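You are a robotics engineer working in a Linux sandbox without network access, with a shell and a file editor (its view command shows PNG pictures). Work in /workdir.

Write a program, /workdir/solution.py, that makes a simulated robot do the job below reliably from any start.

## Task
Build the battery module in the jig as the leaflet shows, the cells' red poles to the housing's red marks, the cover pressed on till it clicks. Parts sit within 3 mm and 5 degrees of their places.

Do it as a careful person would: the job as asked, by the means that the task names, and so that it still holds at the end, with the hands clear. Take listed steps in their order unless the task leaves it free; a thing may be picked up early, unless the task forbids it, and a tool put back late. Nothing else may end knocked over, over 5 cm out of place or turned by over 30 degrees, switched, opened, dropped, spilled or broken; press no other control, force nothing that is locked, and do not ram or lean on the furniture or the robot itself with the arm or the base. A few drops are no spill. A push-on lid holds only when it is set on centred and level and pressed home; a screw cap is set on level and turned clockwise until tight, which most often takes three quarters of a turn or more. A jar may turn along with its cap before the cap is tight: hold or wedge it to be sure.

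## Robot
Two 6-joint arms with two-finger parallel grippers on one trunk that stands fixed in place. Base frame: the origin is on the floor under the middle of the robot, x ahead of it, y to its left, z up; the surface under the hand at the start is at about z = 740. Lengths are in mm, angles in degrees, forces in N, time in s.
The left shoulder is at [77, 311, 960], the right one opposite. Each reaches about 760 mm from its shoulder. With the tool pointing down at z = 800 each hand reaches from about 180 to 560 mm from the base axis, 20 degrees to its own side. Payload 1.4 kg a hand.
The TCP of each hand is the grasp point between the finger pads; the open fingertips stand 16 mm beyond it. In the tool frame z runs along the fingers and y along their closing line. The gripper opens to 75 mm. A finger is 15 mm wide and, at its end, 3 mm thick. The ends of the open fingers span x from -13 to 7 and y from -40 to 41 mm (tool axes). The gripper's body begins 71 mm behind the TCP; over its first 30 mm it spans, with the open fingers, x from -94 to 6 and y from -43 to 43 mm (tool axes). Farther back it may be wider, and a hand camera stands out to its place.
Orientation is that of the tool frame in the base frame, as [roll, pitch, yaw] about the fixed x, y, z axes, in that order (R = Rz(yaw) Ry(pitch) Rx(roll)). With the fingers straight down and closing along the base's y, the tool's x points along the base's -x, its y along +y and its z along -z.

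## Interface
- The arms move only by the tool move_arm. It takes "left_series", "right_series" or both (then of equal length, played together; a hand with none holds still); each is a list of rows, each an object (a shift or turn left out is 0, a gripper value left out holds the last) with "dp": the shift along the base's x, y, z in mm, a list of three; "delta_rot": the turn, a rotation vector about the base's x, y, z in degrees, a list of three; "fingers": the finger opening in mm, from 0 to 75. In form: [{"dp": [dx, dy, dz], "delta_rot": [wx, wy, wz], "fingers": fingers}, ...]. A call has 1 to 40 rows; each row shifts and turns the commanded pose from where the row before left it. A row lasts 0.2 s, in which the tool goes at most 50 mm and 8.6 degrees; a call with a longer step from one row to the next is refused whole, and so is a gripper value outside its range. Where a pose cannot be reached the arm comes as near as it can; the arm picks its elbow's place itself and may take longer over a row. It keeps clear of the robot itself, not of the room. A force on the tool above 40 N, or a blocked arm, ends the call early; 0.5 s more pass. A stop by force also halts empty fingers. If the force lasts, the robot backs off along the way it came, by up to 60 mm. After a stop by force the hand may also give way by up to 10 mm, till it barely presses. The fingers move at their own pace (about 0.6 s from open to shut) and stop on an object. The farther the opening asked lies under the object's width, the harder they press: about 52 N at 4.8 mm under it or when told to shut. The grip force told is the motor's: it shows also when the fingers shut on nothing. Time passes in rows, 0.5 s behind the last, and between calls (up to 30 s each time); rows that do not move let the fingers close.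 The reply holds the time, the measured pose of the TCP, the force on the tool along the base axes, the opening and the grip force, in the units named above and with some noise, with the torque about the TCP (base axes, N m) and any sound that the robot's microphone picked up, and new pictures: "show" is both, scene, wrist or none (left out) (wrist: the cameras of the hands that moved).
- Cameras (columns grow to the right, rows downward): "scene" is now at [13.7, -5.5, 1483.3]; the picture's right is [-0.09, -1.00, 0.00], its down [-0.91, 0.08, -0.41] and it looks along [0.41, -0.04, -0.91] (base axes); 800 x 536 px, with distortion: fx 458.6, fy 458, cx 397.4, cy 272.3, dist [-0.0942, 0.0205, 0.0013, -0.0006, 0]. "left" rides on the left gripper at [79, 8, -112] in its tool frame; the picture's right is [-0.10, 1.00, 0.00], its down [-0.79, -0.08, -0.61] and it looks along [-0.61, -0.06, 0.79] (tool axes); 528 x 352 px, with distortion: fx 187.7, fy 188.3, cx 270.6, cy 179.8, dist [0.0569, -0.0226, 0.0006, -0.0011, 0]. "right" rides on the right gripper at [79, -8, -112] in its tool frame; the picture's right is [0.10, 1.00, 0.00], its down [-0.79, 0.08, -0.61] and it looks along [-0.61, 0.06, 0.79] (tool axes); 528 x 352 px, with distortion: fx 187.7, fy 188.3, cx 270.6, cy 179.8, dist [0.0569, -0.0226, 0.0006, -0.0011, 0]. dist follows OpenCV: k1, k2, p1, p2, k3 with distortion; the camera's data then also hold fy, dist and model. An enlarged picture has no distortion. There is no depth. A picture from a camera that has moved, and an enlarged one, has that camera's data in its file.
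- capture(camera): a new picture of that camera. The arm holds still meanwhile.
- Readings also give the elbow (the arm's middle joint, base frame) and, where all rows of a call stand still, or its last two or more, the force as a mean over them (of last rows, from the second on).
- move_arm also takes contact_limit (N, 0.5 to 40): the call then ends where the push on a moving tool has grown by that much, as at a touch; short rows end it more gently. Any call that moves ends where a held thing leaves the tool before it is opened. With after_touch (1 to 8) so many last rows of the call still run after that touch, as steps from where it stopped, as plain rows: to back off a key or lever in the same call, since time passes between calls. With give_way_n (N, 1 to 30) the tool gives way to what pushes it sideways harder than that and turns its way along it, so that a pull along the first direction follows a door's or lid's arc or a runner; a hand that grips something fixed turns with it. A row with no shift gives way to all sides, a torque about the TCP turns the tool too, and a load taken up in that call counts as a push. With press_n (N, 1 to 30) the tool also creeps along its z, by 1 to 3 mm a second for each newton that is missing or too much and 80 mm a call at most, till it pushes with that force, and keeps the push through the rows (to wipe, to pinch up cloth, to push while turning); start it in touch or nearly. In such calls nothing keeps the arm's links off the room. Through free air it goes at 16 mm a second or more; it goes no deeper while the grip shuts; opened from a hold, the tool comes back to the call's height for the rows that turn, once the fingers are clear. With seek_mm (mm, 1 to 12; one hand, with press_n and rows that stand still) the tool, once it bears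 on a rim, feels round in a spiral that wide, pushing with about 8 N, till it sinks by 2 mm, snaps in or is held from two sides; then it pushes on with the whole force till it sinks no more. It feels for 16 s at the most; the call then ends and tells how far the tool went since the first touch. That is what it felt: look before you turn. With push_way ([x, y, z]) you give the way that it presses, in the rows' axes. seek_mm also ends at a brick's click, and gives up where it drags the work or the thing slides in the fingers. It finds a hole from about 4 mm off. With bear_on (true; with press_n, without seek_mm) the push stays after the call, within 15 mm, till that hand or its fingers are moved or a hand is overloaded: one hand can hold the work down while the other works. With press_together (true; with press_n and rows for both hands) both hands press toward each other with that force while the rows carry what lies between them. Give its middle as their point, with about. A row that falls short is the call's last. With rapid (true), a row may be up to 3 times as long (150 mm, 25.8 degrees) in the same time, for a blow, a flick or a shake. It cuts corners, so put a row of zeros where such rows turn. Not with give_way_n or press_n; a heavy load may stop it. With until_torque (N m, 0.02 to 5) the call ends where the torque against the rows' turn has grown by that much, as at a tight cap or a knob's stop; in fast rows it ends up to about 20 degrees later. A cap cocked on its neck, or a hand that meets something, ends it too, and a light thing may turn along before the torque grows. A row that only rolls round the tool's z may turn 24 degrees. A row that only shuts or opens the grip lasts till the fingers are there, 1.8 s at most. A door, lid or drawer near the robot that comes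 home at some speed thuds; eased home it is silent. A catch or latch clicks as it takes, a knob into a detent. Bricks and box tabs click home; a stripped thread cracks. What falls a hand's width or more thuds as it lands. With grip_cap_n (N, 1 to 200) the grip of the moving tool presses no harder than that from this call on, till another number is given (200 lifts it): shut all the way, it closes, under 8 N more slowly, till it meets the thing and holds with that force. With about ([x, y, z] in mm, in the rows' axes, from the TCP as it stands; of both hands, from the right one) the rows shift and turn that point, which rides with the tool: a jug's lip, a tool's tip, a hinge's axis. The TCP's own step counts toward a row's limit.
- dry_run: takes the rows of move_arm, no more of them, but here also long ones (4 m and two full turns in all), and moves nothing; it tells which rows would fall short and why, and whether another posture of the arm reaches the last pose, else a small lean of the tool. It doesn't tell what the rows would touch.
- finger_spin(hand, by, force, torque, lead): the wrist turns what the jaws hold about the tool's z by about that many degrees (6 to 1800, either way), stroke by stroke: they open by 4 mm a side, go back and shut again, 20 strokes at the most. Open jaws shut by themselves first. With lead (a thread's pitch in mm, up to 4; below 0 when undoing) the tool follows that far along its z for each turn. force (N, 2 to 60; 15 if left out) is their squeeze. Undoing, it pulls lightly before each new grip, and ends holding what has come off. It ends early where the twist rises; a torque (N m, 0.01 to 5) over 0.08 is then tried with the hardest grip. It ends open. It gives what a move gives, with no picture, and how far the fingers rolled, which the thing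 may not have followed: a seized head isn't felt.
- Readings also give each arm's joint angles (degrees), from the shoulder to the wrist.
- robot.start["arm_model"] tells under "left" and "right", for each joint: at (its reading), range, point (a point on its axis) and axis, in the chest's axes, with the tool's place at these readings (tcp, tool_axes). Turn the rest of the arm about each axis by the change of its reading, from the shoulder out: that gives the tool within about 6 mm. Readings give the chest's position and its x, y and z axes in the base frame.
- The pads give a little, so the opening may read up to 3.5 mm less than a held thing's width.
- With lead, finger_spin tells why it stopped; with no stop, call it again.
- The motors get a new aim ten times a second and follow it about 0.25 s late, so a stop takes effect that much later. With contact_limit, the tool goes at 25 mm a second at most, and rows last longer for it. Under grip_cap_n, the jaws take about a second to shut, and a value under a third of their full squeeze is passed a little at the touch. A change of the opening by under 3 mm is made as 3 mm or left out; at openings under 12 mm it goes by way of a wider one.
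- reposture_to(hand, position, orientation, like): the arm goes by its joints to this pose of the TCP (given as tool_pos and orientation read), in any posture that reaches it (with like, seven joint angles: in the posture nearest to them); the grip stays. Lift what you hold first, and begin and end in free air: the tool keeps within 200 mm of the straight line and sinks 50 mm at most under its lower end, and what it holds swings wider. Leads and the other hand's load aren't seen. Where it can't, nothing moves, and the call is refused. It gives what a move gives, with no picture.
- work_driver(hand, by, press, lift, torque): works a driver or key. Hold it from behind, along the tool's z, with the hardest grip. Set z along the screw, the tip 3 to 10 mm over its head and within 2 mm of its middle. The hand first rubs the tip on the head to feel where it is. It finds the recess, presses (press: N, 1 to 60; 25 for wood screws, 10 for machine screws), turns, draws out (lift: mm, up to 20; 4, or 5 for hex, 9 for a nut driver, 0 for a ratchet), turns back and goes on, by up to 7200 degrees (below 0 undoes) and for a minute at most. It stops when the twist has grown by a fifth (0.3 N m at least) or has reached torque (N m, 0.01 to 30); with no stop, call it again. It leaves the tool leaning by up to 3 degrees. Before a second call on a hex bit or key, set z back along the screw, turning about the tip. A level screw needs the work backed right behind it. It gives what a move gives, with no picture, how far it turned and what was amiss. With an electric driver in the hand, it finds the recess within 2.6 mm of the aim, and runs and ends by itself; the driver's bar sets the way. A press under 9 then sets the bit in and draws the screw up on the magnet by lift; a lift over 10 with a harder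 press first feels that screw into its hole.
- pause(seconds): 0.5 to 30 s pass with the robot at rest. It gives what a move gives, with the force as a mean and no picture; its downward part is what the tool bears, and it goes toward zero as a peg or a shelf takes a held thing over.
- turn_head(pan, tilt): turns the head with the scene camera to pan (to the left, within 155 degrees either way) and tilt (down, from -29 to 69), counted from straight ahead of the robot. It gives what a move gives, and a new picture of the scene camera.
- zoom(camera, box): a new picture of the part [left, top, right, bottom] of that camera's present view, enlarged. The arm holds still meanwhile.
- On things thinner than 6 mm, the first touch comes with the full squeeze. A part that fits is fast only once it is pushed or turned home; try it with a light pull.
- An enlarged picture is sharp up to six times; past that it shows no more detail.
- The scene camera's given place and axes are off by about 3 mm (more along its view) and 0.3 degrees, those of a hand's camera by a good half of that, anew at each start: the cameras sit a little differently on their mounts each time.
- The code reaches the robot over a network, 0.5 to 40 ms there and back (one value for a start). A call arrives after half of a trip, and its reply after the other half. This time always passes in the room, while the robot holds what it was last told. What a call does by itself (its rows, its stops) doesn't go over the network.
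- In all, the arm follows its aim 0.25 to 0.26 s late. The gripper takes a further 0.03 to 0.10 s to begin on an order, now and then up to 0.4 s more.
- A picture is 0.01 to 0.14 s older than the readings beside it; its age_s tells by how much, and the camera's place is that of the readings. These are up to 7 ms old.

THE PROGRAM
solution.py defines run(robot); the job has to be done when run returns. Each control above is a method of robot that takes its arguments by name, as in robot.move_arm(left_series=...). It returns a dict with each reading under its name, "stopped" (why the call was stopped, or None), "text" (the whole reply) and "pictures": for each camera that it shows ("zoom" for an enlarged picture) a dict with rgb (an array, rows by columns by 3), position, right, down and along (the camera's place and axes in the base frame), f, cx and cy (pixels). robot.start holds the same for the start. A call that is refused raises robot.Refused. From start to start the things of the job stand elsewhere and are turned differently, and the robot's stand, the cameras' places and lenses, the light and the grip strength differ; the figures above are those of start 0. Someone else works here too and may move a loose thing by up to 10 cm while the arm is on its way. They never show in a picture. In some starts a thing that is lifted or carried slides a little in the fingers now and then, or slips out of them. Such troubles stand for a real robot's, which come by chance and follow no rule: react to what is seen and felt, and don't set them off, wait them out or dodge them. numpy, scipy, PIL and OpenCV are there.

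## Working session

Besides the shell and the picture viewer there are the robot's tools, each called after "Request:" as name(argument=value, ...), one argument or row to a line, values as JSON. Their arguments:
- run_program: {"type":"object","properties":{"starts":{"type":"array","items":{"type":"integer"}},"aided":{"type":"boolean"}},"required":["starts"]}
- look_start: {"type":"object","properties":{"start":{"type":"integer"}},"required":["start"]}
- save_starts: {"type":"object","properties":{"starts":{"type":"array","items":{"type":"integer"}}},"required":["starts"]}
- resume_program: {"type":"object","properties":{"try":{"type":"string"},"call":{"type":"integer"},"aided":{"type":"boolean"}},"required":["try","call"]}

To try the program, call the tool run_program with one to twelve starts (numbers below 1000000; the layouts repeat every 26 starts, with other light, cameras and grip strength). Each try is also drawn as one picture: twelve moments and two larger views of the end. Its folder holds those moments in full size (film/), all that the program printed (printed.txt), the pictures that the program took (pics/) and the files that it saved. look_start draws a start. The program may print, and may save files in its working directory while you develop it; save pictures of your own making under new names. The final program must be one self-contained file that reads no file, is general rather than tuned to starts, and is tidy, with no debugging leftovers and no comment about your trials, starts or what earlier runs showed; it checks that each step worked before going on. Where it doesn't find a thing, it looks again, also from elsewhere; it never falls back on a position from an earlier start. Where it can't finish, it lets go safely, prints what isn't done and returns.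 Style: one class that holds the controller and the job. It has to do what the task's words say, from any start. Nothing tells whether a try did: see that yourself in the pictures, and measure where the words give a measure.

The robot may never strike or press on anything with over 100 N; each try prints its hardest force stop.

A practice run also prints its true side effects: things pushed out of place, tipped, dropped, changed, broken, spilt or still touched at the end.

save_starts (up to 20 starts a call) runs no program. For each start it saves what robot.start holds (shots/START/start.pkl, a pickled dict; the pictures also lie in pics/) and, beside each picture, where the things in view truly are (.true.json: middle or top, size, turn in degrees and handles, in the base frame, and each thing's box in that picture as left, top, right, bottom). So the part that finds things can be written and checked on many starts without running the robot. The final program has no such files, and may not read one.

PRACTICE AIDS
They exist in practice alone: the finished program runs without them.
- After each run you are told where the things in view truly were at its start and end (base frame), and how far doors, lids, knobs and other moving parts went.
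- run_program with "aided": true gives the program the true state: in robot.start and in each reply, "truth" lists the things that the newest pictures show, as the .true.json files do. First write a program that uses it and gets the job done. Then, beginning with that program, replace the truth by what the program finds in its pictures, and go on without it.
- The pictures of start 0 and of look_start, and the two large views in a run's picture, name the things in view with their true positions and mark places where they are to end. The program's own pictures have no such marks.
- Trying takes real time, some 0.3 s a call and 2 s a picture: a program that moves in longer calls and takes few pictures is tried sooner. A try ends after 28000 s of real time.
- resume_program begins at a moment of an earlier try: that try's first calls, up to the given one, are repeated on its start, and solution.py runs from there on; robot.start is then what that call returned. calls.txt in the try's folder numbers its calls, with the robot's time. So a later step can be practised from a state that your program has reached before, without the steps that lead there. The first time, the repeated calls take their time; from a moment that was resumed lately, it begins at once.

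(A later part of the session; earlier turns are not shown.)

```bash
cd /workdir && cat src/a_geom.py src/b_models.py
```

```text
"""Builds the four-cell battery module in its jig.

The arms' readings are too coarse for these fits, so every grasp and every insertion is steered by
pictures: solid models of the parts are fitted to the edges that the cameras show.
Lengths are in mm and angles in degrees; a pose is a 4 x 4 matrix.
"""
from itertools import product
from types import SimpleNamespace as Record

import cv2
import numpy as np
from scipy.spatial import ConvexHull
from scipy.spatial.transform import Rotation

BENCH_Z = 740.0
UP = np.array([0.0, 0.0, 1.0])


# ---------------------------------------------------------------------------------------- poses

def unit(v):
    return v / np.maximum(np.linalg.norm(v, axis=-1, keepdims=True), 1e-9)


def pose_of(shift=(0, 0, 0), turn=(0, 0, 0)):
    pose = np.eye(4)
    pose[:3, :3] = Rotation.from_rotvec(np.array(turn, float), degrees=True).as_matrix()
    pose[:3, 3] = shift
    return pose


def at(x=0.0, y=0.0, z=0.0, yaw=0.0):
    return pose_of((x, y, z), (0, 0, yaw))


def inverse(pose):
    return np.linalg.inv(pose)


def apply(pose, points):
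    return np.asarray(points, float) @ pose[:3, :3].T + pose[:3, 3]


def turn_of(pose):
    return Rotation.from_matrix(pose[:3, :3]).as_rotvec(degrees=True)


def twist_of(pose):
    return np.r_[pose[:3, 3], turn_of(pose)]


def yaw_of(pose):
    return np.degrees(np.arctan2(-pose[0, 1], pose[1, 1]))


def tilt_of(pose):
    return np.degrees(np.arccos(np.clip(pose[2, 2], -1, 1)))


def wrap(angle, period=360.0):
    return (angle + period / 2) % period - period / 2


def difference(goal, pose):
    """The shift and the turn, along the base's axes, that take pose to goal."""
    return np.r_[goal[:3, 3] - pose[:3, 3], turn_of(goal @ inverse(pose))]


def moved(pose, step):
    out = pose_of(turn=step[3:]) @ pose
    out[:3, 3] = pose[:3, 3] + step[:3]
    return out


def tool_pose(position, yaw=0.0, tilt=0.0):
    """Fingers down, tilted about their closing line so that they point away from the hand's camera."""
    return at(*position, yaw) @ pose_of(turn=(0, 180 - tilt, 0))


# --------------------------------------------------------------------------------- solid models

def solid(points, colour, holes=()):
    """A convex solid, with upright round holes (x, y, radius). Without a colour it only hides things."""
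    points = np.array(points, float)
    hull = ConvexHull(points)
    normals = hull.equations[:, :3]
    edges, sides = [], []
    for i, (corners, others) in enumerate(zip(hull.simplices, hull.neighbors)):
        for k, j in enumerate(others):
            if i < j and normals[i] @ normals[j] < 0.9999:
                edges.append(np.delete(corners, k))
                sides.append((normals[i], normals[j]))
    top, bottom = points[:, 2].max(), points[:, 2].min()
    for (x, y, radius), (z, sign) in product(holes, ((top, 1), (bottom, -1))):
        rim = ring(x, y, radius, z, 40)
        for k, corner in enumerate(rim):
            edges.append((len(points) + k, len(points) + (k + 1) % len(rim)))
            sides.append((sign * UP, unit((x, y, z) - corner)))
        points = np.vstack([points, rim])
    return Record(points=points, edges=np.array(edges), sides=np.array(sides), holes=holes,
                  planes=np.unique(hull.equations.round(5), axis=0),
                  colour=np.array(colour if colour else [np.nan] * 3, float))


def ring(x, y, radius, z, corners=20):
    angle = np.arange(corners) * 2 * np.pi / corners
    return np.c_[x + radius * np.cos(angle), y + radius * np.sin(angle), np.full(corners, z)]


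def post(x, y, profile, colour):
    """An upright round solid; the profile lists (radius, z)."""
    return solid(np.vstack([ring(x, y, radius, z) for radius, z in profile]), colour)


def block(xs, ys, zs, colour, bevel=0.0, holes=()):
    """A box between the given limits; a single number stands for minus and plus that much."""
    limits = np.array([sorted(v) if np.ndim(v) else (-v, v) for v in (xs, ys, zs)], float)
    corners = np.array(list(product(*limits)))
    if bevel:
        inward = np.sign(limits.mean(1) - corners) * bevel
        corners = np.vstack([corners + inward * (1 - axis) for axis in np.eye(3)])
    return solid(corners, colour, holes)


def around(middle, half):
    return middle - half, middle + half


def model_of(solids):
    first = np.cumsum([0] + [len(s.points) for s in solids])
    return Record(solids=solids, first=first[:-1], points=np.vstack([s.points for s in solids]),
                  edges=np.vstack([s.edges + n for s, n in zip(solids, first)]),
                  sides=np.vstack([s.sides for s in solids]))


def body_of(name, model=None, pose=None, parent=None):
    """A model, or a bare frame, whose pose is counted from its parent's."""
    return Record(identity=object(), name=name, model=model, pose=np.eye(4) if pose is None else pose, parent=parent)


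def world(body):
    return np.eye(4) if body is None else world(body.parent) @ body.pose


def attach(body, parent):
    """Lets a body ride on another from now on, or on none, without moving it."""
    body.pose, body.parent = inverse(world(parent)) @ world(body), parent


def rides_on(body, carrier):
    return body is not None and (body is carrier or rides_on(body.parent, carrier))


# ------------------------------------------------------------------------- the things of the job
# A part's origin lies in the middle of its underside, a plate's in the middle of its top face.
# x runs from the module's front (the side with the marks) to its back, y along the row of cells.

MAT, METAL, DARK, BLACK = (58, 130, 92), (165, 165, 168), (58, 60, 64), (36, 36, 36)
RED, YELLOW, WHITE, BLUE = (185, 38, 38), (205, 190, 20), (205, 205, 195), (32, 92, 175)
GREY, ORANGE, COPPER, GREEN = (172, 176, 180), (225, 108, 28), (130, 62, 28), (25, 100, 55)
GOLD, BEIGE, SLATE, STEEL = (180, 145, 65), (200, 195, 160), (82, 86, 90), (190, 190, 192)
PITCH, POLE_X, PIN_Y, RACK_PITCH = 27.0, 17.0, 36.0, 45.0
CELL_YS = PITCH * np.array([1.5, 0.5, -0.5, -1.5])
SIGNS = (-1, 1)


def plate(half_x, half_y, colour):
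    solids = [block(half_x, half_y, (-8, 0), colour, 1.6)]
    for i, j in product(SIGNS, SIGNS):
        x, y = i * (half_x - 8), j * (half_y - 8)
        solids += [post(x, y, [(3.5, 0), (3.5, 0.7), (2.7, 1.5)], (150, 150, 148)),
                   post(x, y, [(1.7, 1.5), (1.7, 1.6)], BLACK)]
    return solids


def jig_solids():
    solids = plate(58, 88, METAL) + [block((-54.7, -44), 34.85, (0, 0.1), YELLOW)]
    for i, j in product(SIGNS, SIGNS):
        solids += [block((i * 18.6, i * 40.3), (j * 59.1, j * 66.4), (0, 11.8), DARK, 1),
                   block((i * 33, i * 40.3), (j * 45, j * 59.1), (0, 11.8), DARK, 1)]
    return solids


def housing_solids():
    solids = [block(28, 52, (0, 4), (22, 22, 24))]
    end_wall = ((58, 0), (58, 100.3), (55, 101.5), (52, 100.3), (52, 0))
    side_wall = ((32, 0), (32, 43.7), (29, 43.7), (27.9, 42.5), (27.9, 0))
    for s in SIGNS:
        solids += [solid([(x, s * y, z) for x in (-27.4, 27.4) for y, z in end_wall], DARK),
                   solid([(s * x, y, z) for y in (-58, 58) for x, z in side_wall], DARK)]
    solids += [block(28, around(k * PITCH, 1.4), (4, 15.5), BLACK) for k in (-1, 0, 1)]
    solids += [block((-32.2, -32), around(y, 5.2), around(31.5, 1.2), (255, 255, 255)) for y in CELL_YS]
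    for y in CELL_YS[::2]:
        solids += [block((-32.1, -32), around(y, 8.15), around(31.5, 8.15), (225, 50, 50)),
                   block((-32.2, -32), around(y, 1.2), around(31.5, 5.2), (255, 255, 255))]
    return solids


def rack_solids():
    return plate(40, 70, METAL) + [block(22, around(k * RACK_PITCH + s * 5.25, 3), (0, 14.2), BLACK, 1.3)
                                   for k in (-1, 0, 1) for s in SIGNS]


def separator_solids(y=0.0):
    return [block(26.55, around(y, 1.8), (0, 57), BEIGE)]


def tray_solids():
    return plate(52, 115, SLATE) + [block(around(22.2, 5.5), around(48.75, 38.5), (0, 7), (28, 28, 28))]


def cell_solids():
    solids = [block(27, 11, (0, 71.2), BLUE), block(26, 10, (70, 71.8), METAL),
              post(0, 0, [(4, 71), (4, 71.9)], (120, 120, 115))]
    for x, colour in ((-POLE_X, RED), (POLE_X, BLACK)):
        solids += [block(around(x, 5.9), 5.9, (71, 74.4), colour),
                   post(x, 0, [(3.35, 74.4), (3.35, 84.1), (1.6, 85.1)], STEEL)]
    return solids


def frame_solids():
    webs = np.r_[51, (CELL_YS[:, None] + (6.9, -6.9)).ravel(), -51].reshape(-1, 2)
    solids = [block(10.1, 51, (0, 2.9), WHITE)] + [block(23.9, ys, (0, 2.9), WHITE) for ys in webs]
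    for s in SIGNS:
        solids += [block((s * 23.9, s * 28), 51, (0, 2.9), WHITE), block((s * 25.1, s * 28), 51, (2.1, 12), WHITE, 0.8),
                   post(0, s * PIN_Y, [(2, 2.9), (2, 8.9), (0.3, 10.6)], WHITE)]
    return solids


def board_solids():
    solids = [block(7.7, 42, (0, 1.2), GREEN, holes=[(0, s * PIN_Y, 2.7) for s in SIGNS]),
              block(6.5, (5, 27), (1.2, 13.3), (225, 225, 225), 0.9), block(4, (7, 25), (13.3, 13.4), BLACK),
              block(4.5, (-12.5, -3.5), (1.2, 2.4), BLACK)]
    return solids + [block(around(s * 4, 1.4), around(-17 - 3.6 * k, 0.9), (1.2, 2), GOLD if k % 2 else BLACK)
                     for s in SIGNS for k in range(4)]


def bar_solids():
    return [block(6.7, 20.4, (0, 2.7), COPPER, holes=[(0, s * PITCH / 2, 4.3) for s in SIGNS]),
            block(6.8, 5.5, (2.9, 18), ORANGE, 2)]


def pillar_solids(colour):
    return [post(0, 0, [(6.8, 0), (6.8, 31.5), (5, 33.3)], colour), post(0, 0, [(4, 33.3), (4, 33.6)], GOLD),
            post(0, 0, [(2, 33.3), (2, 33.7)], BLACK)]


def cover_solids():
    holes = [(-POLE_X, y, 9.1) for y in CELL_YS[[0, 3]]]
    solids = [block(32, 61.5, (58, 61), GREY, holes=holes), block(around(4.1, 10), 23, (61, 74), GREY, 1.9),
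              block((-32.1, -32), (-10.1, 46), (11.75, 47.8), (225, 232, 225)),
              solid([(x, y, z) for x in (-32.2, -32) for y, z in ((-46.7, 18.3), (-21.6, 18.3), (-34.2, 41.4))], BLACK)]
    for s, hole, colour in zip((1, -1), holes, (RED, BLACK)):
        solids += [block((s * 29, s * 32), 61.5, (0, 58), GREY), block(29, (s * 58.5, s * 61.5), (47.7, 58), GREY),
                   solid(np.vstack([ring(*hole[:2], 12.6, z) for z in (61, 61.1)]), colour, [hole])]
    return solids + [block(around(4.1 + 3.5 * k, 0.9), 18, (74, 74.1), BLACK) for k in (-1.5, -0.5, 0.5, 1.5)]


def finger_solids(side):
    """A finger in the tool's frame, from sections: z, least and greatest x, inner and outer y."""
    sections = [(14.6, -6, 6.1, 0, 2.4), (-15.6, -28, 9.2, -0.1, 5.6), (-30, -34.7, 8.6, -0.4, 11.7),
                (-52, -59.3, 8, 1.9, 22.3), (-75, -94, 8, 1.9, 25)]
    return [solid([(x, side * y, z) for z, *limits in sections[k:k + 2] for x in limits[:2] for y in limits[2:]],
                  (45, 45, 45) if k < 3 else None) for k in range(4)]


def palm_solids():
    """The gripper's body, the wrist, the camera's bracket and the camera."""
    return [block((-94, 6), 45, (-101, -71), None), post(-44, 0, [(38, -200), (38, -101)], None),
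            block((-10, 75), 15, (-140, -118), None), block((72, 108), 24, (-142, -108), None)]


MODELS = {name: model_of(solids) for name, solids in {
    "jig": jig_solids(), "housing": housing_solids(), "full jig": jig_solids() + housing_solids(),
    "rack": rack_solids(), "tray": tray_solids(), "cell": cell_solids(),
    "full rack": sum((separator_solids(k * RACK_PITCH) for k in (-1, 0, 1)), rack_solids()),
    "separator": separator_solids(), "frame": frame_solids(), "board": board_solids(),
    "bar": bar_solids(), "red pillar": pillar_solids(RED), "black pillar": pillar_solids(BLACK),
    "cover": cover_solids(), "finger +": finger_solids(1), "finger -": finger_solids(-1), "palm": palm_solids(),
}.items()}
```

```bash
cd /workdir && cat src/c_vision.py
```

```text
# ------------------------------------------------------------------ fitting models to pictures

def view_of(picture, camera):
    """An enlarged (undistorted) picture together with the body that stands for its camera."""
    rgb = picture["rgb"].astype(np.float32)
    return Record(rgb=cv2.GaussianBlur(rgb, (0, 0), 0.8), camera=camera, f=picture["f"],
                  centre=np.array([picture["cx"], picture["cy"]]) - 0.5, size=np.array(rgb.shape[1::-1]), slopes={})


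def camera_pose(picture):
    pose = np.eye(4)
    axes = np.array([picture["right"], picture["down"], picture["along"]], float).T
    pose[:3, :3] = Rotation.from_matrix(axes).as_matrix()
    pose[:3, 3] = picture["position"]
    return pose


def to_camera(view, body):
    return inverse(world(view.camera)) @ world(body)


def project(view, points):
    return view.f * points[..., :2] / np.maximum(points[..., 2:], 1.0) + view.centre


def rays_through(view, pixels):
    return np.c_[(pixels - view.centre) / view.f, np.ones(len(pixels))]


def hit_solid(part, origin, rays):
    """Where rays enter a solid (inf where they miss it), and the surface's normal there."""
    slope = rays @ part.planes[:, :3].T + 1e-12
    crossing = -(part.planes[:, :3] @ origin + part.planes[:, 3]) / slope
    entries = np.where(slope < 0, crossing, -np.inf)
    enter, leave = entries.max(1), np.where(slope > 0, crossing, np.inf).min(1)
    normal = part.planes[entries.argmax(1), :3]
    for x, y, radius in part.holes:
        start, flat = origin[:2] - (x, y), rays[:, :2]
        a, b = (flat ** 2).sum(1) + 1e-12, flat @ start
        root = np.sqrt(np.maximum(b * b - a * (start @ start - radius ** 2), 0))
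        inside = np.abs(enter * a + b) < root
        enter = np.where(inside, (root - b) / a, enter)
        normal[inside] = -UP
    return np.where((enter < leave) & (enter > 0), enter, np.inf), normal


def render(view, scene, pixels):
    """The depth and the colour that the models give at these pixels; nan where it isn't known."""
    rays = rays_through(view, pixels)
    camera = world(view.camera)
    depth = np.full(len(rays), np.inf)
    on_mat = unit(rays) @ camera[2, :3] < -0.2
    colour = np.where(on_mat[:, None], MAT, np.nan)
    u, v = pixels.T.copy()
    for body in scene:
        pose = to_camera(view, body)
        corners = project(view, apply(pose, body.model.points))
        low = np.minimum.reduceat(corners, body.model.first)
        high = np.maximum.reduceat(corners, body.model.first)
        origin, upward = inverse(pose)[:3, 3], world(body)[2, :3]
        for k in np.flatnonzero((high > 0).all(1) & (low < view.size).all(1)):
            near = np.flatnonzero((u > low[k, 0]) & (u < high[k, 0]) & (v > low[k, 1]) & (v < high[k, 1]))
            if len(near):
                part = body.model.solids[k]
                distance, normal = hit_solid(part, origin, rays[near] @ pose[:3, :3])
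                front = distance < depth[near]
                depth[near[front]] = distance[front]
                colour[near[front]] = np.outer(np.maximum(0.68 + 0.32 * normal[front] @ upward, 0.55), part.colour)
    return depth, colour


def edge_points(view, body, spacing):
    """Points spaced along those edges of a body that are outlines or clear creases in this view."""
    model, pose = body.model, to_camera(view, body)
    ends = model.points[model.edges]
    facing = np.einsum("nij,nj->ni", model.sides, inverse(pose)[:3, 3] - ends[:, 0]) > 0
    sharp = (model.sides[:, 0] * model.sides[:, 1]).sum(1) < 0.35
    pixels = project(view, apply(pose, ends))
    shown = (pixels.max(1) > 0).all(1) & (pixels.min(1) < view.size).all(1)
    chosen = np.flatnonzero(shown & ((facing.sum(1) == 1) | (facing.all(1) & sharp)))
    length = np.minimum(np.linalg.norm(pixels[chosen, 1] - pixels[chosen, 0], axis=1), 1500)
    reach = np.r_[0, np.cumsum(np.minimum(length, np.sqrt(60 * length)))]
    marks = np.arange(spacing / 2, reach[-1], spacing)
    index = np.searchsorted(reach, marks) - 1
    share = 0.06 + 0.88 * (marks - reach[index]) / (reach[index + 1] - reach[index])
    edge = chosen[index]
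    along = ends[edge, 1] - ends[edge, 0]
    return ends[edge, 0] + share[:, None] * along, unit(along), edge


def sample_edges(view, bodies, scene, spacing=5.0):
    """The edge points of these bodies that ought to show, each with the colour step expected across it."""
    found = [edge_points(view, body, spacing) for body in bodies]
    local, along, edge = (np.concatenate(column) for column in zip(*found))
    owner = np.repeat(np.arange(len(bodies)), [len(f[0]) for f in found])
    points = place_samples(view, bodies, owner, local)
    pixel = project(view, points)
    tangent = unit(project(view, place_samples(view, bodies, owner, local + 0.1 * along)) - pixel)
    normal = tangent[:, ::-1] * (1, -1)
    keep = np.flatnonzero((pixel > 4).all(1) & (pixel < view.size - 5).all(1) & (points[:, 2] > 20))
    probes = pixel[keep, None] + np.array([-2.0, -0.2, 0.2, 2.0])[:, None] * normal[keep, None]
    depth, colour = render(view, scene, probes.reshape(-1, 2))
    depth, colour = depth.reshape(-1, 4), colour.reshape(-1, 4, 3)
    own, wide = colour[:, 2] - colour[:, 1], colour[:, 3] - colour[:, 0]
    contrast = np.linalg.norm(wide, axis=1)
    good = ((depth[:, 1:3].min(1) > points[keep, 2] - 0.8) & (contrast > 14)
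            & (np.linalg.norm(own - wide, axis=1) < 0.45 * contrast))
    keep = keep[good]
    _, group, count = np.unique(owner[keep] * 100000 + edge[keep], return_inverse=True, return_counts=True)
    noise = np.hypot(0.35, 0.1 * view.f / points[keep, 2])
    return Record(view=view, bodies=bodies, owner=owner[keep], local=local[keep], edge=edge[keep], pixel=pixel[keep],
                  normal=normal[keep], step=wide[good], noise=noise,
                  weight=np.minimum(1, 4 / count[group]) * np.minimum(1, contrast[good] / 60))


def place_samples(view, bodies, owner, local):
    poses = np.array([to_camera(view, body) for body in bodies])[owner]
    return np.einsum("nij,nj->ni", poses[:, :3, :3], local) + poses[:, :3, 3]


def match_edges(samples, reach):
    """Looks across each edge point for the three likeliest colour steps; sets their offsets in pixels."""
    samples.offsets = np.full((len(samples.pixel), 3), np.inf)
    if not len(samples.pixel):
        return
    steps = np.arange(-int(reach) - 2, int(reach) + 3)
    line = samples.pixel[:, None] + steps[:, None] * samples.normal[:, None]
    aside = samples.normal[:, None, ::-1] * (1, -1)
    profile = np.mean([cv2.remap(samples.view.rgb, (line + k * aside).astype(np.float32), None, cv2.INTER_LINEAR,
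                                 borderMode=cv2.BORDER_REPLICATE) for k in (-1.2, 0, 1.2)], axis=0)
    slope = (profile[:, 2:] - profile[:, :-2]) / 2
    rise = np.einsum("nkc,nc->nk", slope, unit(samples.step))
    before, here, after = rise[:, :-2], rise[:, 1:-1], rise[:, 2:]
    least = np.maximum(1.5, 0.04 * np.linalg.norm(samples.step, axis=1))[:, None]
    peak = (here > before) & (here >= after) & (here > least) & (here > 0.7 * np.linalg.norm(slope[:, 1:-1], axis=2))
    strength = np.where(peak, here, 0)
    peak &= strength > 0.45 * strength.max(1, keepdims=True)
    offset = steps[2:-2] + 0.5 * (after - before) / np.maximum(2 * here - before - after, 1e-6)
    samples.offsets = np.take_along_axis(np.where(peak, offset, np.inf), np.argsort(-strength, axis=1)[:, :3], 1)


def colour_slopes(view, scale, margin):
    """The directions in which the colour changes, in the picture made smaller by scale, with a blank margin."""
    if (scale, margin) not in view.slopes:
        small = cv2.resize(view.rgb, None, fx=1 / scale, fy=1 / scale, interpolation=cv2.INTER_AREA)
        small = cv2.GaussianBlur(small, (0, 0), 0.7)
        slope = np.concatenate([np.gradient(small, axis=1), np.gradient(small, axis=0)], axis=2)
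        slope /= np.sqrt((slope ** 2).sum(2, keepdims=True) + 64)
        view.slopes[scale, margin] = np.pad(slope, ((margin, margin), (margin, margin), (0, 0)))
    return view.slopes[scale, margin]


def best_shift(samples, reach, turns=(0,)):
    """Slides and turns all edge points over the picture; gives the best score and where they then lie."""
    if len(samples.pixel) < 10:
        return 0.0, samples.pixel
    extent = np.ptp(samples.pixel, axis=0).max()
    scale = max(1, round(min(reach / 12, extent / 45)))
    span = int(reach / scale) + 1
    margin = span + 30
    slope = colour_slopes(samples.view, scale, margin)
    some = slice(None, None, len(samples.pixel) // 300 + 1)
    weight = np.minimum(1, np.linalg.norm(samples.step[some], axis=1) / 60)
    middle, best = samples.pixel.mean(0), (0.0, samples.pixel)
    for turn in turns:
        spin = at(yaw=turn)[:2, :2].T
        pixel = (samples.pixel - middle) @ spin + middle
        wanted = (samples.normal[some] @ spin)[:, :, None] * unit(samples.step[some])[:, None]
        corner = np.round((pixel[some] + 0.5) / scale - 0.5).astype(int) + margin - span
        corner = np.clip(corner, 0, np.array(slope.shape[1::-1]) - 2 * span - 1)
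        score = np.zeros((2 * span + 1, 2 * span + 1), np.float32)
        for (u, v), want, share in zip(corner, wanted.reshape(-1, 6).astype(np.float32), weight / weight.sum()):
            score += share * np.maximum(slope[v:v + 2 * span + 1, u:u + 2 * span + 1] @ want, 0) ** 3
        if score.max() > best[0]:
            v, u = np.unravel_index(score.argmax(), score.shape)
            best = (float(score.max()), pixel + (np.array([u, v]) - span) * scale)
    return best


def misfit(samples):
    """Each edge point in the camera's frame, and how far off the nearest matched step lies, in pixels."""
    points = place_samples(samples.view, samples.bodies, samples.owner, samples.local)
    gaps = samples.offsets - ((project(samples.view, points) - samples.pixel) * samples.normal).sum(1)[:, None]
    return points, np.clip(gaps[np.arange(len(gaps)), np.abs(gaps).argmin(1)], -1e4, 1e4)


def sensitivity(samples, points, bodies):
    """How the edge points move across their edges when each body is shifted or turned in its own frame."""
    view = samples.view
    pull = np.c_[samples.normal, -(samples.normal * points[:, :2]).sum(1) / points[:, 2]] * view.f / points[:, 2:]
    columns = []
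    for body in bodies:
        sign = np.array([int(rides_on(b, body)) - int(rides_on(view.camera, body)) for b in samples.bodies])
        pose = to_camera(view, body)
        way = pull @ pose[:3, :3] * sign[samples.owner, None]
        columns += [way, np.radians(np.cross(apply(inverse(pose), points), way))]
    return np.hstack(columns)


def loose(body, shift, turn, mean=None):
    """Marks a body's pose as unknown: it lies about this far from mean (1 value, or 3 along the parent's axes)."""
    spread = np.r_[np.broadcast_to(shift, 3), np.broadcast_to(turn, 3)]
    scaled = np.kron(np.eye(2), body.pose[:3, :3]) / spread[:, None]
    return Record(body=body, mean=body.pose.copy() if mean is None else mean, firmness=scaled.T @ scaled)


def adjust(sample_sets, unknowns, slacks):
    """Robust Gauss-Newton steps on the unknown poses; a slack is the misfit in pixels still taken in."""
    for slack in slacks:
        matrix, vector = np.zeros((6 * len(unknowns),) * 2), np.zeros(6 * len(unknowns))
        for k, unknown in enumerate(unknowns):
            own = slice(6 * k, 6 * k + 6)
            matrix[own, own] = unknown.firmness
            vector[own] = unknown.firmness @ twist_of(inverse(unknown.body.pose) @ unknown.mean)
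        for samples in sample_sets:
            points, gap = misfit(samples)
            rows = sensitivity(samples, points, [u.body for u in unknowns])
            noise = np.hypot(samples.noise, slack / 3)
            weight = samples.weight * np.maximum(0, 1 - (gap / (3.5 * noise)) ** 2) ** 2 / noise ** 2
            matrix += rows.T @ (rows * weight[:, None])
            vector += rows.T @ (gap * weight)
        covariance = np.linalg.inv(matrix)
        for k, (unknown, step) in enumerate(zip(unknowns, (covariance @ vector).reshape(-1, 6))):
            unknown.body.pose = unknown.body.pose @ pose_of(step[:3], step[3:])
            unknown.covariance = covariance[6 * k:6 * k + 6, 6 * k:6 * k + 6]


def snap(view, bodies, scene, unknowns, reach, turns=(0,)):
    """Coarse fit: moves the unknown poses so that the bodies lie where they match the picture best."""
    samples = sample_edges(view, bodies, scene)
    score, pixel = best_shift(samples, reach, turns)
    samples.offsets = ((pixel - samples.pixel) * samples.normal).sum(1)[:, None]
    samples.weight = samples.weight * (reach / 3) ** 2
    adjust([samples], unknowns, [3 * reach] * 3)
    return score


def refine(views, bodies, scene, unknowns, reaches=(12, 6, 3)):
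    """Fine fit. Sets on each body how many of its edge points ought to show and the share that were found."""
    for reach in reaches:
        sample_sets = [sample_edges(view, bodies, scene) for view in views]
        for samples in sample_sets:
            match_edges(samples, reach)
        adjust(sample_sets, unknowns, reach * np.array([1.2, 0.8, 0.5, 0.35]))
    owner = np.concatenate([s.owner for s in sample_sets])
    clear = np.concatenate([np.linalg.norm(s.step, axis=1) > 45 for s in sample_sets])
    found = np.concatenate([np.abs(misfit(s)[1]) < 2.5 * s.noise for s in sample_sets])
    for k, body in enumerate(bodies):
        body.shown = int((clear & (owner == k)).sum())
        body.support = (found & clear & (owner == k)).sum() / max(body.shown, 1)
    return sample_sets




# ------------------------------------------------------------------ finding things on the bench

def colour_mask(rgb, name):
    """Where a picture, scaled so that the mat is as bright as its model, has this kind of colour."""
    r, g, b = np.moveaxis(rgb, -1, 0)
    neutral = (r > 0.72 * g - 4) & (r < 1.35 * g + 4) & (b > 0.6 * g) & (b < 1.35 * g + 4)
    return {"blue": (b > 1.5 * r + 10) & (b > 1.15 * g),
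            "green": (g > 1.3 * r + 10) & (g > 1.1 * b),
            "red": (r > 1.5 * g + 10) & (r > 1.5 * b),
            "yellow": (r > 0.75 * g) & (g > 0.7 * r) & (g > 1.8 * b + 20),
            "pale": neutral & (g > 110),
            "slate": neutral & (g > 50) & (g < 115),
            "black": neutral & (g < 55)}[name]


def widened(mask, width):
    return cv2.dilate(mask.astype(np.uint8), np.ones((int(width) | 1,) * 2, np.uint8)) > 0


def seeds(view, scene, colour, size):
    """Pixels amid patches of a colour, about size pixels wide, that the known bodies don't account for."""
    rgb = view.rgb[::2, ::2]
    green = ~widened(~colour_mask(rgb, "green"), 3)
    if not green.any():
        return []
    mat = cv2.fillConvexPoly(np.zeros(green.shape, np.uint8), cv2.convexHull(np.argwhere(green)[:, ::-1]), 1)
    mask = colour_mask(rgb * MAT[1] / np.median(rgb[green][:, 1]), colour) & ~widened(mat == 0, 5)
    if colour in ("pale", "slate", "black"):
        mask &= ~widened(~widened(green, 0.07 * view.f), 0.07 * view.f)
    depth, expected = render(view, scene, 2.0 * np.c_[columns, rows])
    known, hidden = np.zeros_like(mask), np.zeros_like(mask)
    known[rows, columns] = colour_mask(expected, colour)
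    hidden[rows, columns] = np.isfinite(depth) & np.isnan(expected[:, 0])
    mask &= ~widened(known, 3) & ~widened(hidden, 21)
    density = cv2.GaussianBlur(mask.astype(np.float32), (0, 0), size / 6)
    found = []
    while density.max() > 0.2 and len(found) < 16:
        row, column = np.unravel_index(density.argmax(), density.shape)
        found.append((2.0 * column, 2.0 * row))
        cv2.circle(density, (int(column), int(row)), int(0.4 * size) + 2, 0, -1)
    return found


def middle_of(body):
    points = body.model.points
    return apply(world(body), (points.min(0) + points.max(0)) / 2)


def corners_of(body):
    return apply(world(body), body.model.points)


def floor_under(point, fixtures):
    """The height of the bench, or of the low fixture, under a point."""
    top, height = BENCH_Z + 18, BENCH_Z
    for body in fixtures:
        origin = apply(inverse(body.pose), (*point[:2], top))
        height = max(height, *(top - hit_solid(part, origin, -UP[None])[0][0] for part in body.model.solids))
    return height


def set_down(body, eye, height):
    """Slides a body along the line of sight from eye till it rests at this height."""
    sight = middle_of(body) - eye
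    body.pose = at(*sight * (height - corners_of(body)[:, 2].min()) / sight[2]) @ body.pose


def fit_at_seed(view, name, pixel, colour, reach, turns, scene, fixtures):
    """The best fit of a thing near a pixel, starting from each of the given orientations."""
    camera = world(view.camera)
    eye, spot = camera[:3, 3], apply(camera, 500 * rays_through(view, np.array([pixel]))[0])
    tries = []
    for turn in turns:
        body = body_of(name, MODELS[name], turn)
        body.pose = at(*spot - middle_of(body)) @ body.pose
        set_down(body, eye, BENCH_Z + 16 * bool(fixtures))
        tries.append((best_shift(sample_edges(view, [body], scene + [body], 3.0), reach)[0], body))
    best = [body for _, body in sorted(tries, key=lambda t: -t[0])[:4]]
    round_seed = np.array(pixel) + list(product(range(-8, 9, 2), repeat=2))
    for body in best:
        body.score = snap(view, [body], scene + [body], [loose(body, (50, 50, 0.1), (0.1, 0.1, 5))], reach)
        for reaches in ((8, 5), (3, 2)):
            set_down(body, eye, floor_under(middle_of(body), fixtures))
            refine([view], [body], scene + [body], [loose(body, (9, 9, 0.1), (0.1, 0.1, 15))], reaches)
        pixels = project(view, apply(inverse(camera), corners_of(body)))
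        in_view = ((pixels > 0) & (pixels < view.size)).all(1).mean()
        body.score = in_view * body.support * best_shift(sample_edges(view, [body], scene + [body], 3.0), 1)[0]
        body.score *= colour_mask(render(view, [body], round_seed)[1], colour).any()
    return max(best, key=lambda body: body.score)
```

```bash
cd /workdir && cat src/d_arm.py src/e_plan.py
```

```text
# ---------------------------------------------------------------------------- the arms' geometry

SHOULDER = np.array([60.0, -300.0, 960.0])  # of the right arm; the left arm is its mirror image
SHOULDER_OUT, UPPER_ARM, FOREARM, WRIST = 20.0, 264.0, 252.24, 74.0
WRIST_TO_TOOL = np.array([44.2, 0.0, 166.2])
FINGER_TIP = 15.0


def mirrored(side, pose):
    flip = np.diag([1.0, -1.0, 1.0, 1.0])
    return pose if side == "right" else flip @ pose @ flip


def joints_of(side, pose):
    """The joint angles that put the tool at a pose; the elbow's is zero when the arm is stretched."""
    pose = mirrored(side, pose)
    x, z = pose[:3, 0], pose[:3, 2]
    wrist = apply(pose, -WRIST_TO_TOOL) - SHOULDER
    out = unit(wrist * (1, 1, 0))
    pitch = np.arctan2(z @ out, z[2]) % (2 * np.pi)
    far, high = wrist @ out - SHOULDER_OUT - WRIST * np.sin(pitch), wrist[2] - WRIST * np.cos(pitch)
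    elbow = np.arccos(np.clip((far ** 2 + high ** 2 - UPPER_ARM ** 2 - FOREARM ** 2) / (2 * UPPER_ARM * FOREARM), -1, 1))
    shoulder = np.arctan2(far, high) - np.arctan2(FOREARM * np.sin(elbow), UPPER_ARM + FOREARM * np.cos(elbow))
    unrolled = out * np.cos(pitch) - UP * np.sin(pitch)
    return np.degrees([np.arctan2(out[1], out[0]), shoulder, elbow, pitch - shoulder - elbow,
                       np.arcsin(z @ np.cross(UP, out)), np.arctan2(np.cross(unrolled, x) @ z, unrolled @ x)])


def tool_at(side, joints):
    swing, shoulder, elbow, bend, aside, roll = joints
    pose = at(*SHOULDER, swing) @ at(x=SHOULDER_OUT)
    for angle, length in ((shoulder, UPPER_ARM), (elbow, FOREARM), (bend, WRIST)):
        pose = pose @ pose_of(turn=(0, angle, 0)) @ at(z=length)
    return mirrored(side, pose @ pose_of(turn=(-aside, 0, 0)) @ at(yaw=roll) @ at(*WRIST_TO_TOOL))


def joint_margin(joints):
    """How far the joints are from the ends of the ranges in which the arm moves well."""
    low, high = np.array([-70, -60, 16, -71, -80, -113]), np.array([85, 100, 145, 99, 80, 113])
    return min((joints - low).min(), (high - joints).min())


def likeness(a, b, width):
    return np.exp(-0.5 * ((a[..., None, :] - b) ** 2).sum(-1) / width ** 2)


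def joint_errors(arm, joints):
    """How far the true joint angles lie from these readings, going by what the pictures have shown so far."""
    if not arm.sightings:
        return np.zeros(6)
    postures, errors = (np.array(column) for column in zip(*arm.sightings))
    basis = likeness(np.array([joints, postures[-1]]), postures, 120)
    smooth, latest = basis @ arm.weights
    return smooth + likeness(joints, postures[-1:], 30) * (errors[-1] - latest)


def note_sighting(arm):
    """Records where the tool was seen to be at the present readings."""
    joints = joints_of(arm.side, arm.read)
    others = [s for s in arm.sightings if np.linalg.norm(s[0] - joints) > 6]
    arm.sightings = others + [(joints, joints_of(arm.side, arm.tool.pose) - joints)]
    postures, errors = (np.array(column) for column in zip(*arm.sightings))
    arm.weights = np.linalg.solve(likeness(postures, postures, 120) + 0.02 * np.eye(len(postures)), errors)


def true_pose(arm):
    joints = joints_of(arm.side, arm.read)
    return tool_at(arm.side, joints + joint_errors(arm, joints))


def joints_for(arm, pose):
    """The joint readings at which the tool truly has this pose."""
    true = joints_of(arm.side, pose)
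    joints = true
    for _ in range(3):
        joints = true - joint_errors(arm, joints)
    return joints


def reach_margin(arm, pose):
    return min(joint_margin(joints_for(arm, pose)), joints_of(arm.side, pose)[2] - 14)


def leaned(side, pose, angle):
    """The tool turned about its fingertips so that it points farther away from the shoulder."""
    out = unit((pose[:3, 3] - mirrored(side, at(*SHOULDER))[:3, 3]) * (1, 1, 0))
    return moved(pose @ at(z=FINGER_TIP), np.r_[0, 0, 0, angle * np.cross(out, UP)]) @ at(z=-FINGER_TIP)


def within_reach(arm, pose):
    """The pose, leaned as little as the arm needs to reach it."""
    best = (-np.inf, pose)
    for angle in sorted(range(-30, 62, 2), key=abs):
        option = leaned(arm.side, pose, angle)
        margin = reach_margin(arm, option)
        if margin >= 0:
            return option
        if margin > best[0]:
            best = (margin, option)
    return best[1]


def line(start, end, pace):
    """Evenly spaced poses from start, which is left out, to end, at most pace mm or 7 degrees apart."""
    step = difference(end, start)
    count = int(max(np.linalg.norm(step[:3]) / pace, np.linalg.norm(step[3:]) / 7)) + 1
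    return [moved(start, step * (k + 1) / count) for k in range(count)]


def raised(pose, height):
    return at(z=height) @ pose


def surface_points(name, spacing=5.0):
    """Points along all edges of a model."""
    ends = MODELS[name].points[MODELS[name].edges]
    return np.vstack([np.linspace(a, b, int(np.linalg.norm(b - a) / spacing) + 2) for a, b in ends])


FINGER_POINTS, PALM_POINTS = surface_points("finger +"), surface_points("palm", 15.0)


def hand_points(pose, opening):
    finger = FINGER_POINTS + (0, opening / 2, 0)
    return apply(pose, np.vstack([finger, finger * (1, -1, 1), PALM_POINTS]))


def clearance(points, bodies, enough=15.0):
    """About how far these points keep from the bench and from the bodies, up to enough."""
    gap = min(enough, points[:, 2].min() - BENCH_Z)
    for body in bodies:
        local, corners = apply(inverse(world(body)), points), body.model.points
        local = local[((local > corners.min(0) - gap) & (local < corners.max(0) + gap)).all(1)]
        if len(local):
            gap = min(gap, *((local @ part.planes[:, :3].T + part.planes[:, 3]).max(1).min()
                             for part in body.model.solids))
    return gap
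# ------------------------------------------------------------------------------ the leaflet's steps

def grip_of(side, tips, yaw, tilt, width):
    """A way to hold a part: the hand, the tool's pose in the part's frame, and the width between the fingers."""
    return Record(side=side, pose=tool_pose(tips, yaw, tilt) @ at(z=-FINGER_TIP), width=width)


def kind_of(count, colour, patch, period=360, spare=16, ferry=()):
    """A kind of thing: how many there are, the colour and the size of the patch by which it is spotted,
    the turn after which it looks the same, how much wider the fingers open round it, and grips to shift it with."""
    return Record(count=count, colour=colour, patch=patch, period=period, spare=spare, ferry=ferry)


SIDES = ("left", "right")
KINDS = {
    "full jig": kind_of(1, "yellow", 25),
    "cell": kind_of(4, "blue", 40, spare=20, ferry=[
        grip_of(side, (0, 0, 53), yaw, tilt, 54 if yaw % 180 else 22)
        for side in SIDES for yaw in (0, 180, 90, -90) for tilt in (10, 25, 40)]),
    "tray": kind_of(1, "slate", 180),
    "full rack": kind_of(1, "pale", 100, 180),
    "cover": kind_of(1, "pale", 80, spare=22),
    "frame": kind_of(1, "pale", 60, 180, spare=14),
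    "red pillar": kind_of(1, "red", 18, 15),
    "black pillar": kind_of(1, "black", 18, 15),
    "bar": kind_of(3, "red", 20, 180),
    "board": kind_of(1, "pale", 18),
    "separator": kind_of(3, "pale", 30, 180),
}


def step_of(label, name, place, grips, gate, on=(), entry=((0, 0, 25),), release=10, slack=0.7, drop=0):
    """A part's place in the jig's frame, and how it gets there. The close fit begins gate mm above the place.
    It fits onto the parts of the steps named in on. Entry lists way points, counted from the gate.
    The fingers let go by opening release mm wider than the part, and slack is how well it must be lined up."""
    return Record(label=label, name=name, place=place, grips=grips, gate=gate, on=on, entry=entry,
                  release=release, slack=slack, drop=drop)


def cell_step(number, grip_y, tilt):
    y, turn = CELL_YS[number - 1], 0 if number % 2 else 180
    off_wall = -4 * np.sign(y) * (abs(y) > PITCH)
    grip = grip_of("right", apply(at(yaw=turn), (0, grip_y, 57)), 90 + turn, tilt, 54)
    return step_of(f"cell {number}", "cell", at(0, y, 4, turn), [grip], 40,
                   entry=((-75, off_wall, 14), (0, off_wall, 14)))


def cells(*numbers):
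    return [f"cell {number}" for number in numbers]


STEPS = [cell_step(1, 1.5, 36), cell_step(4, 5, 10), cell_step(2, 2.5, 26), cell_step(3, 2, 20)]
STEPS += [step_of(f"separator {k}", "separator", at(0, (2 - k) * PITCH, 16), [grip_of("left", (0, 0, 45), 0, 42, 3.6)],
                  60, cells(k, k + 1), release=5, slack=0.5, drop=22) for k in (1, 2, 3)]
STEPS += [step_of("frame", "frame", at(z=76), [grip_of("right", (-26.5, 0, 5), 90, 15, 3)], 26, cells(1, 2, 3, 4)),
          step_of("board", "board", at(z=79), [grip_of("right", (1, 16, 5), 0, 20, 22)], 8, ["frame"], ((0, 0, 35),))]
STEPS += [step_of(f"bar {k}", "bar", at(x, (2 - k) * PITCH, 79), [grip_of("right", (1, 0, 8), 0, 25, 11)],
                  10, cells(k, k + 1), ((0, 0, 35),), release=3) for k, x in ((1, POLE_X), (3, POLE_X), (2, -POLE_X))]
STEPS += [step_of(name, name, at(-POLE_X, CELL_YS[k - 1], 79), [grip_of("right", (0, 2, 18), 90, tilt, 13.6)],
                  10, cells(k), ((0, 0, 35),)) for name, k, tilt in (("red pillar", 1, 36), ("black pillar", 4, 10))]
STEPS += [step_of("cover", "cover", at(z=44), [grip_of("right", (7, 0, 67), 0, tilt, 46) for tilt in range(35, 71, 5)],
                  68)]
```

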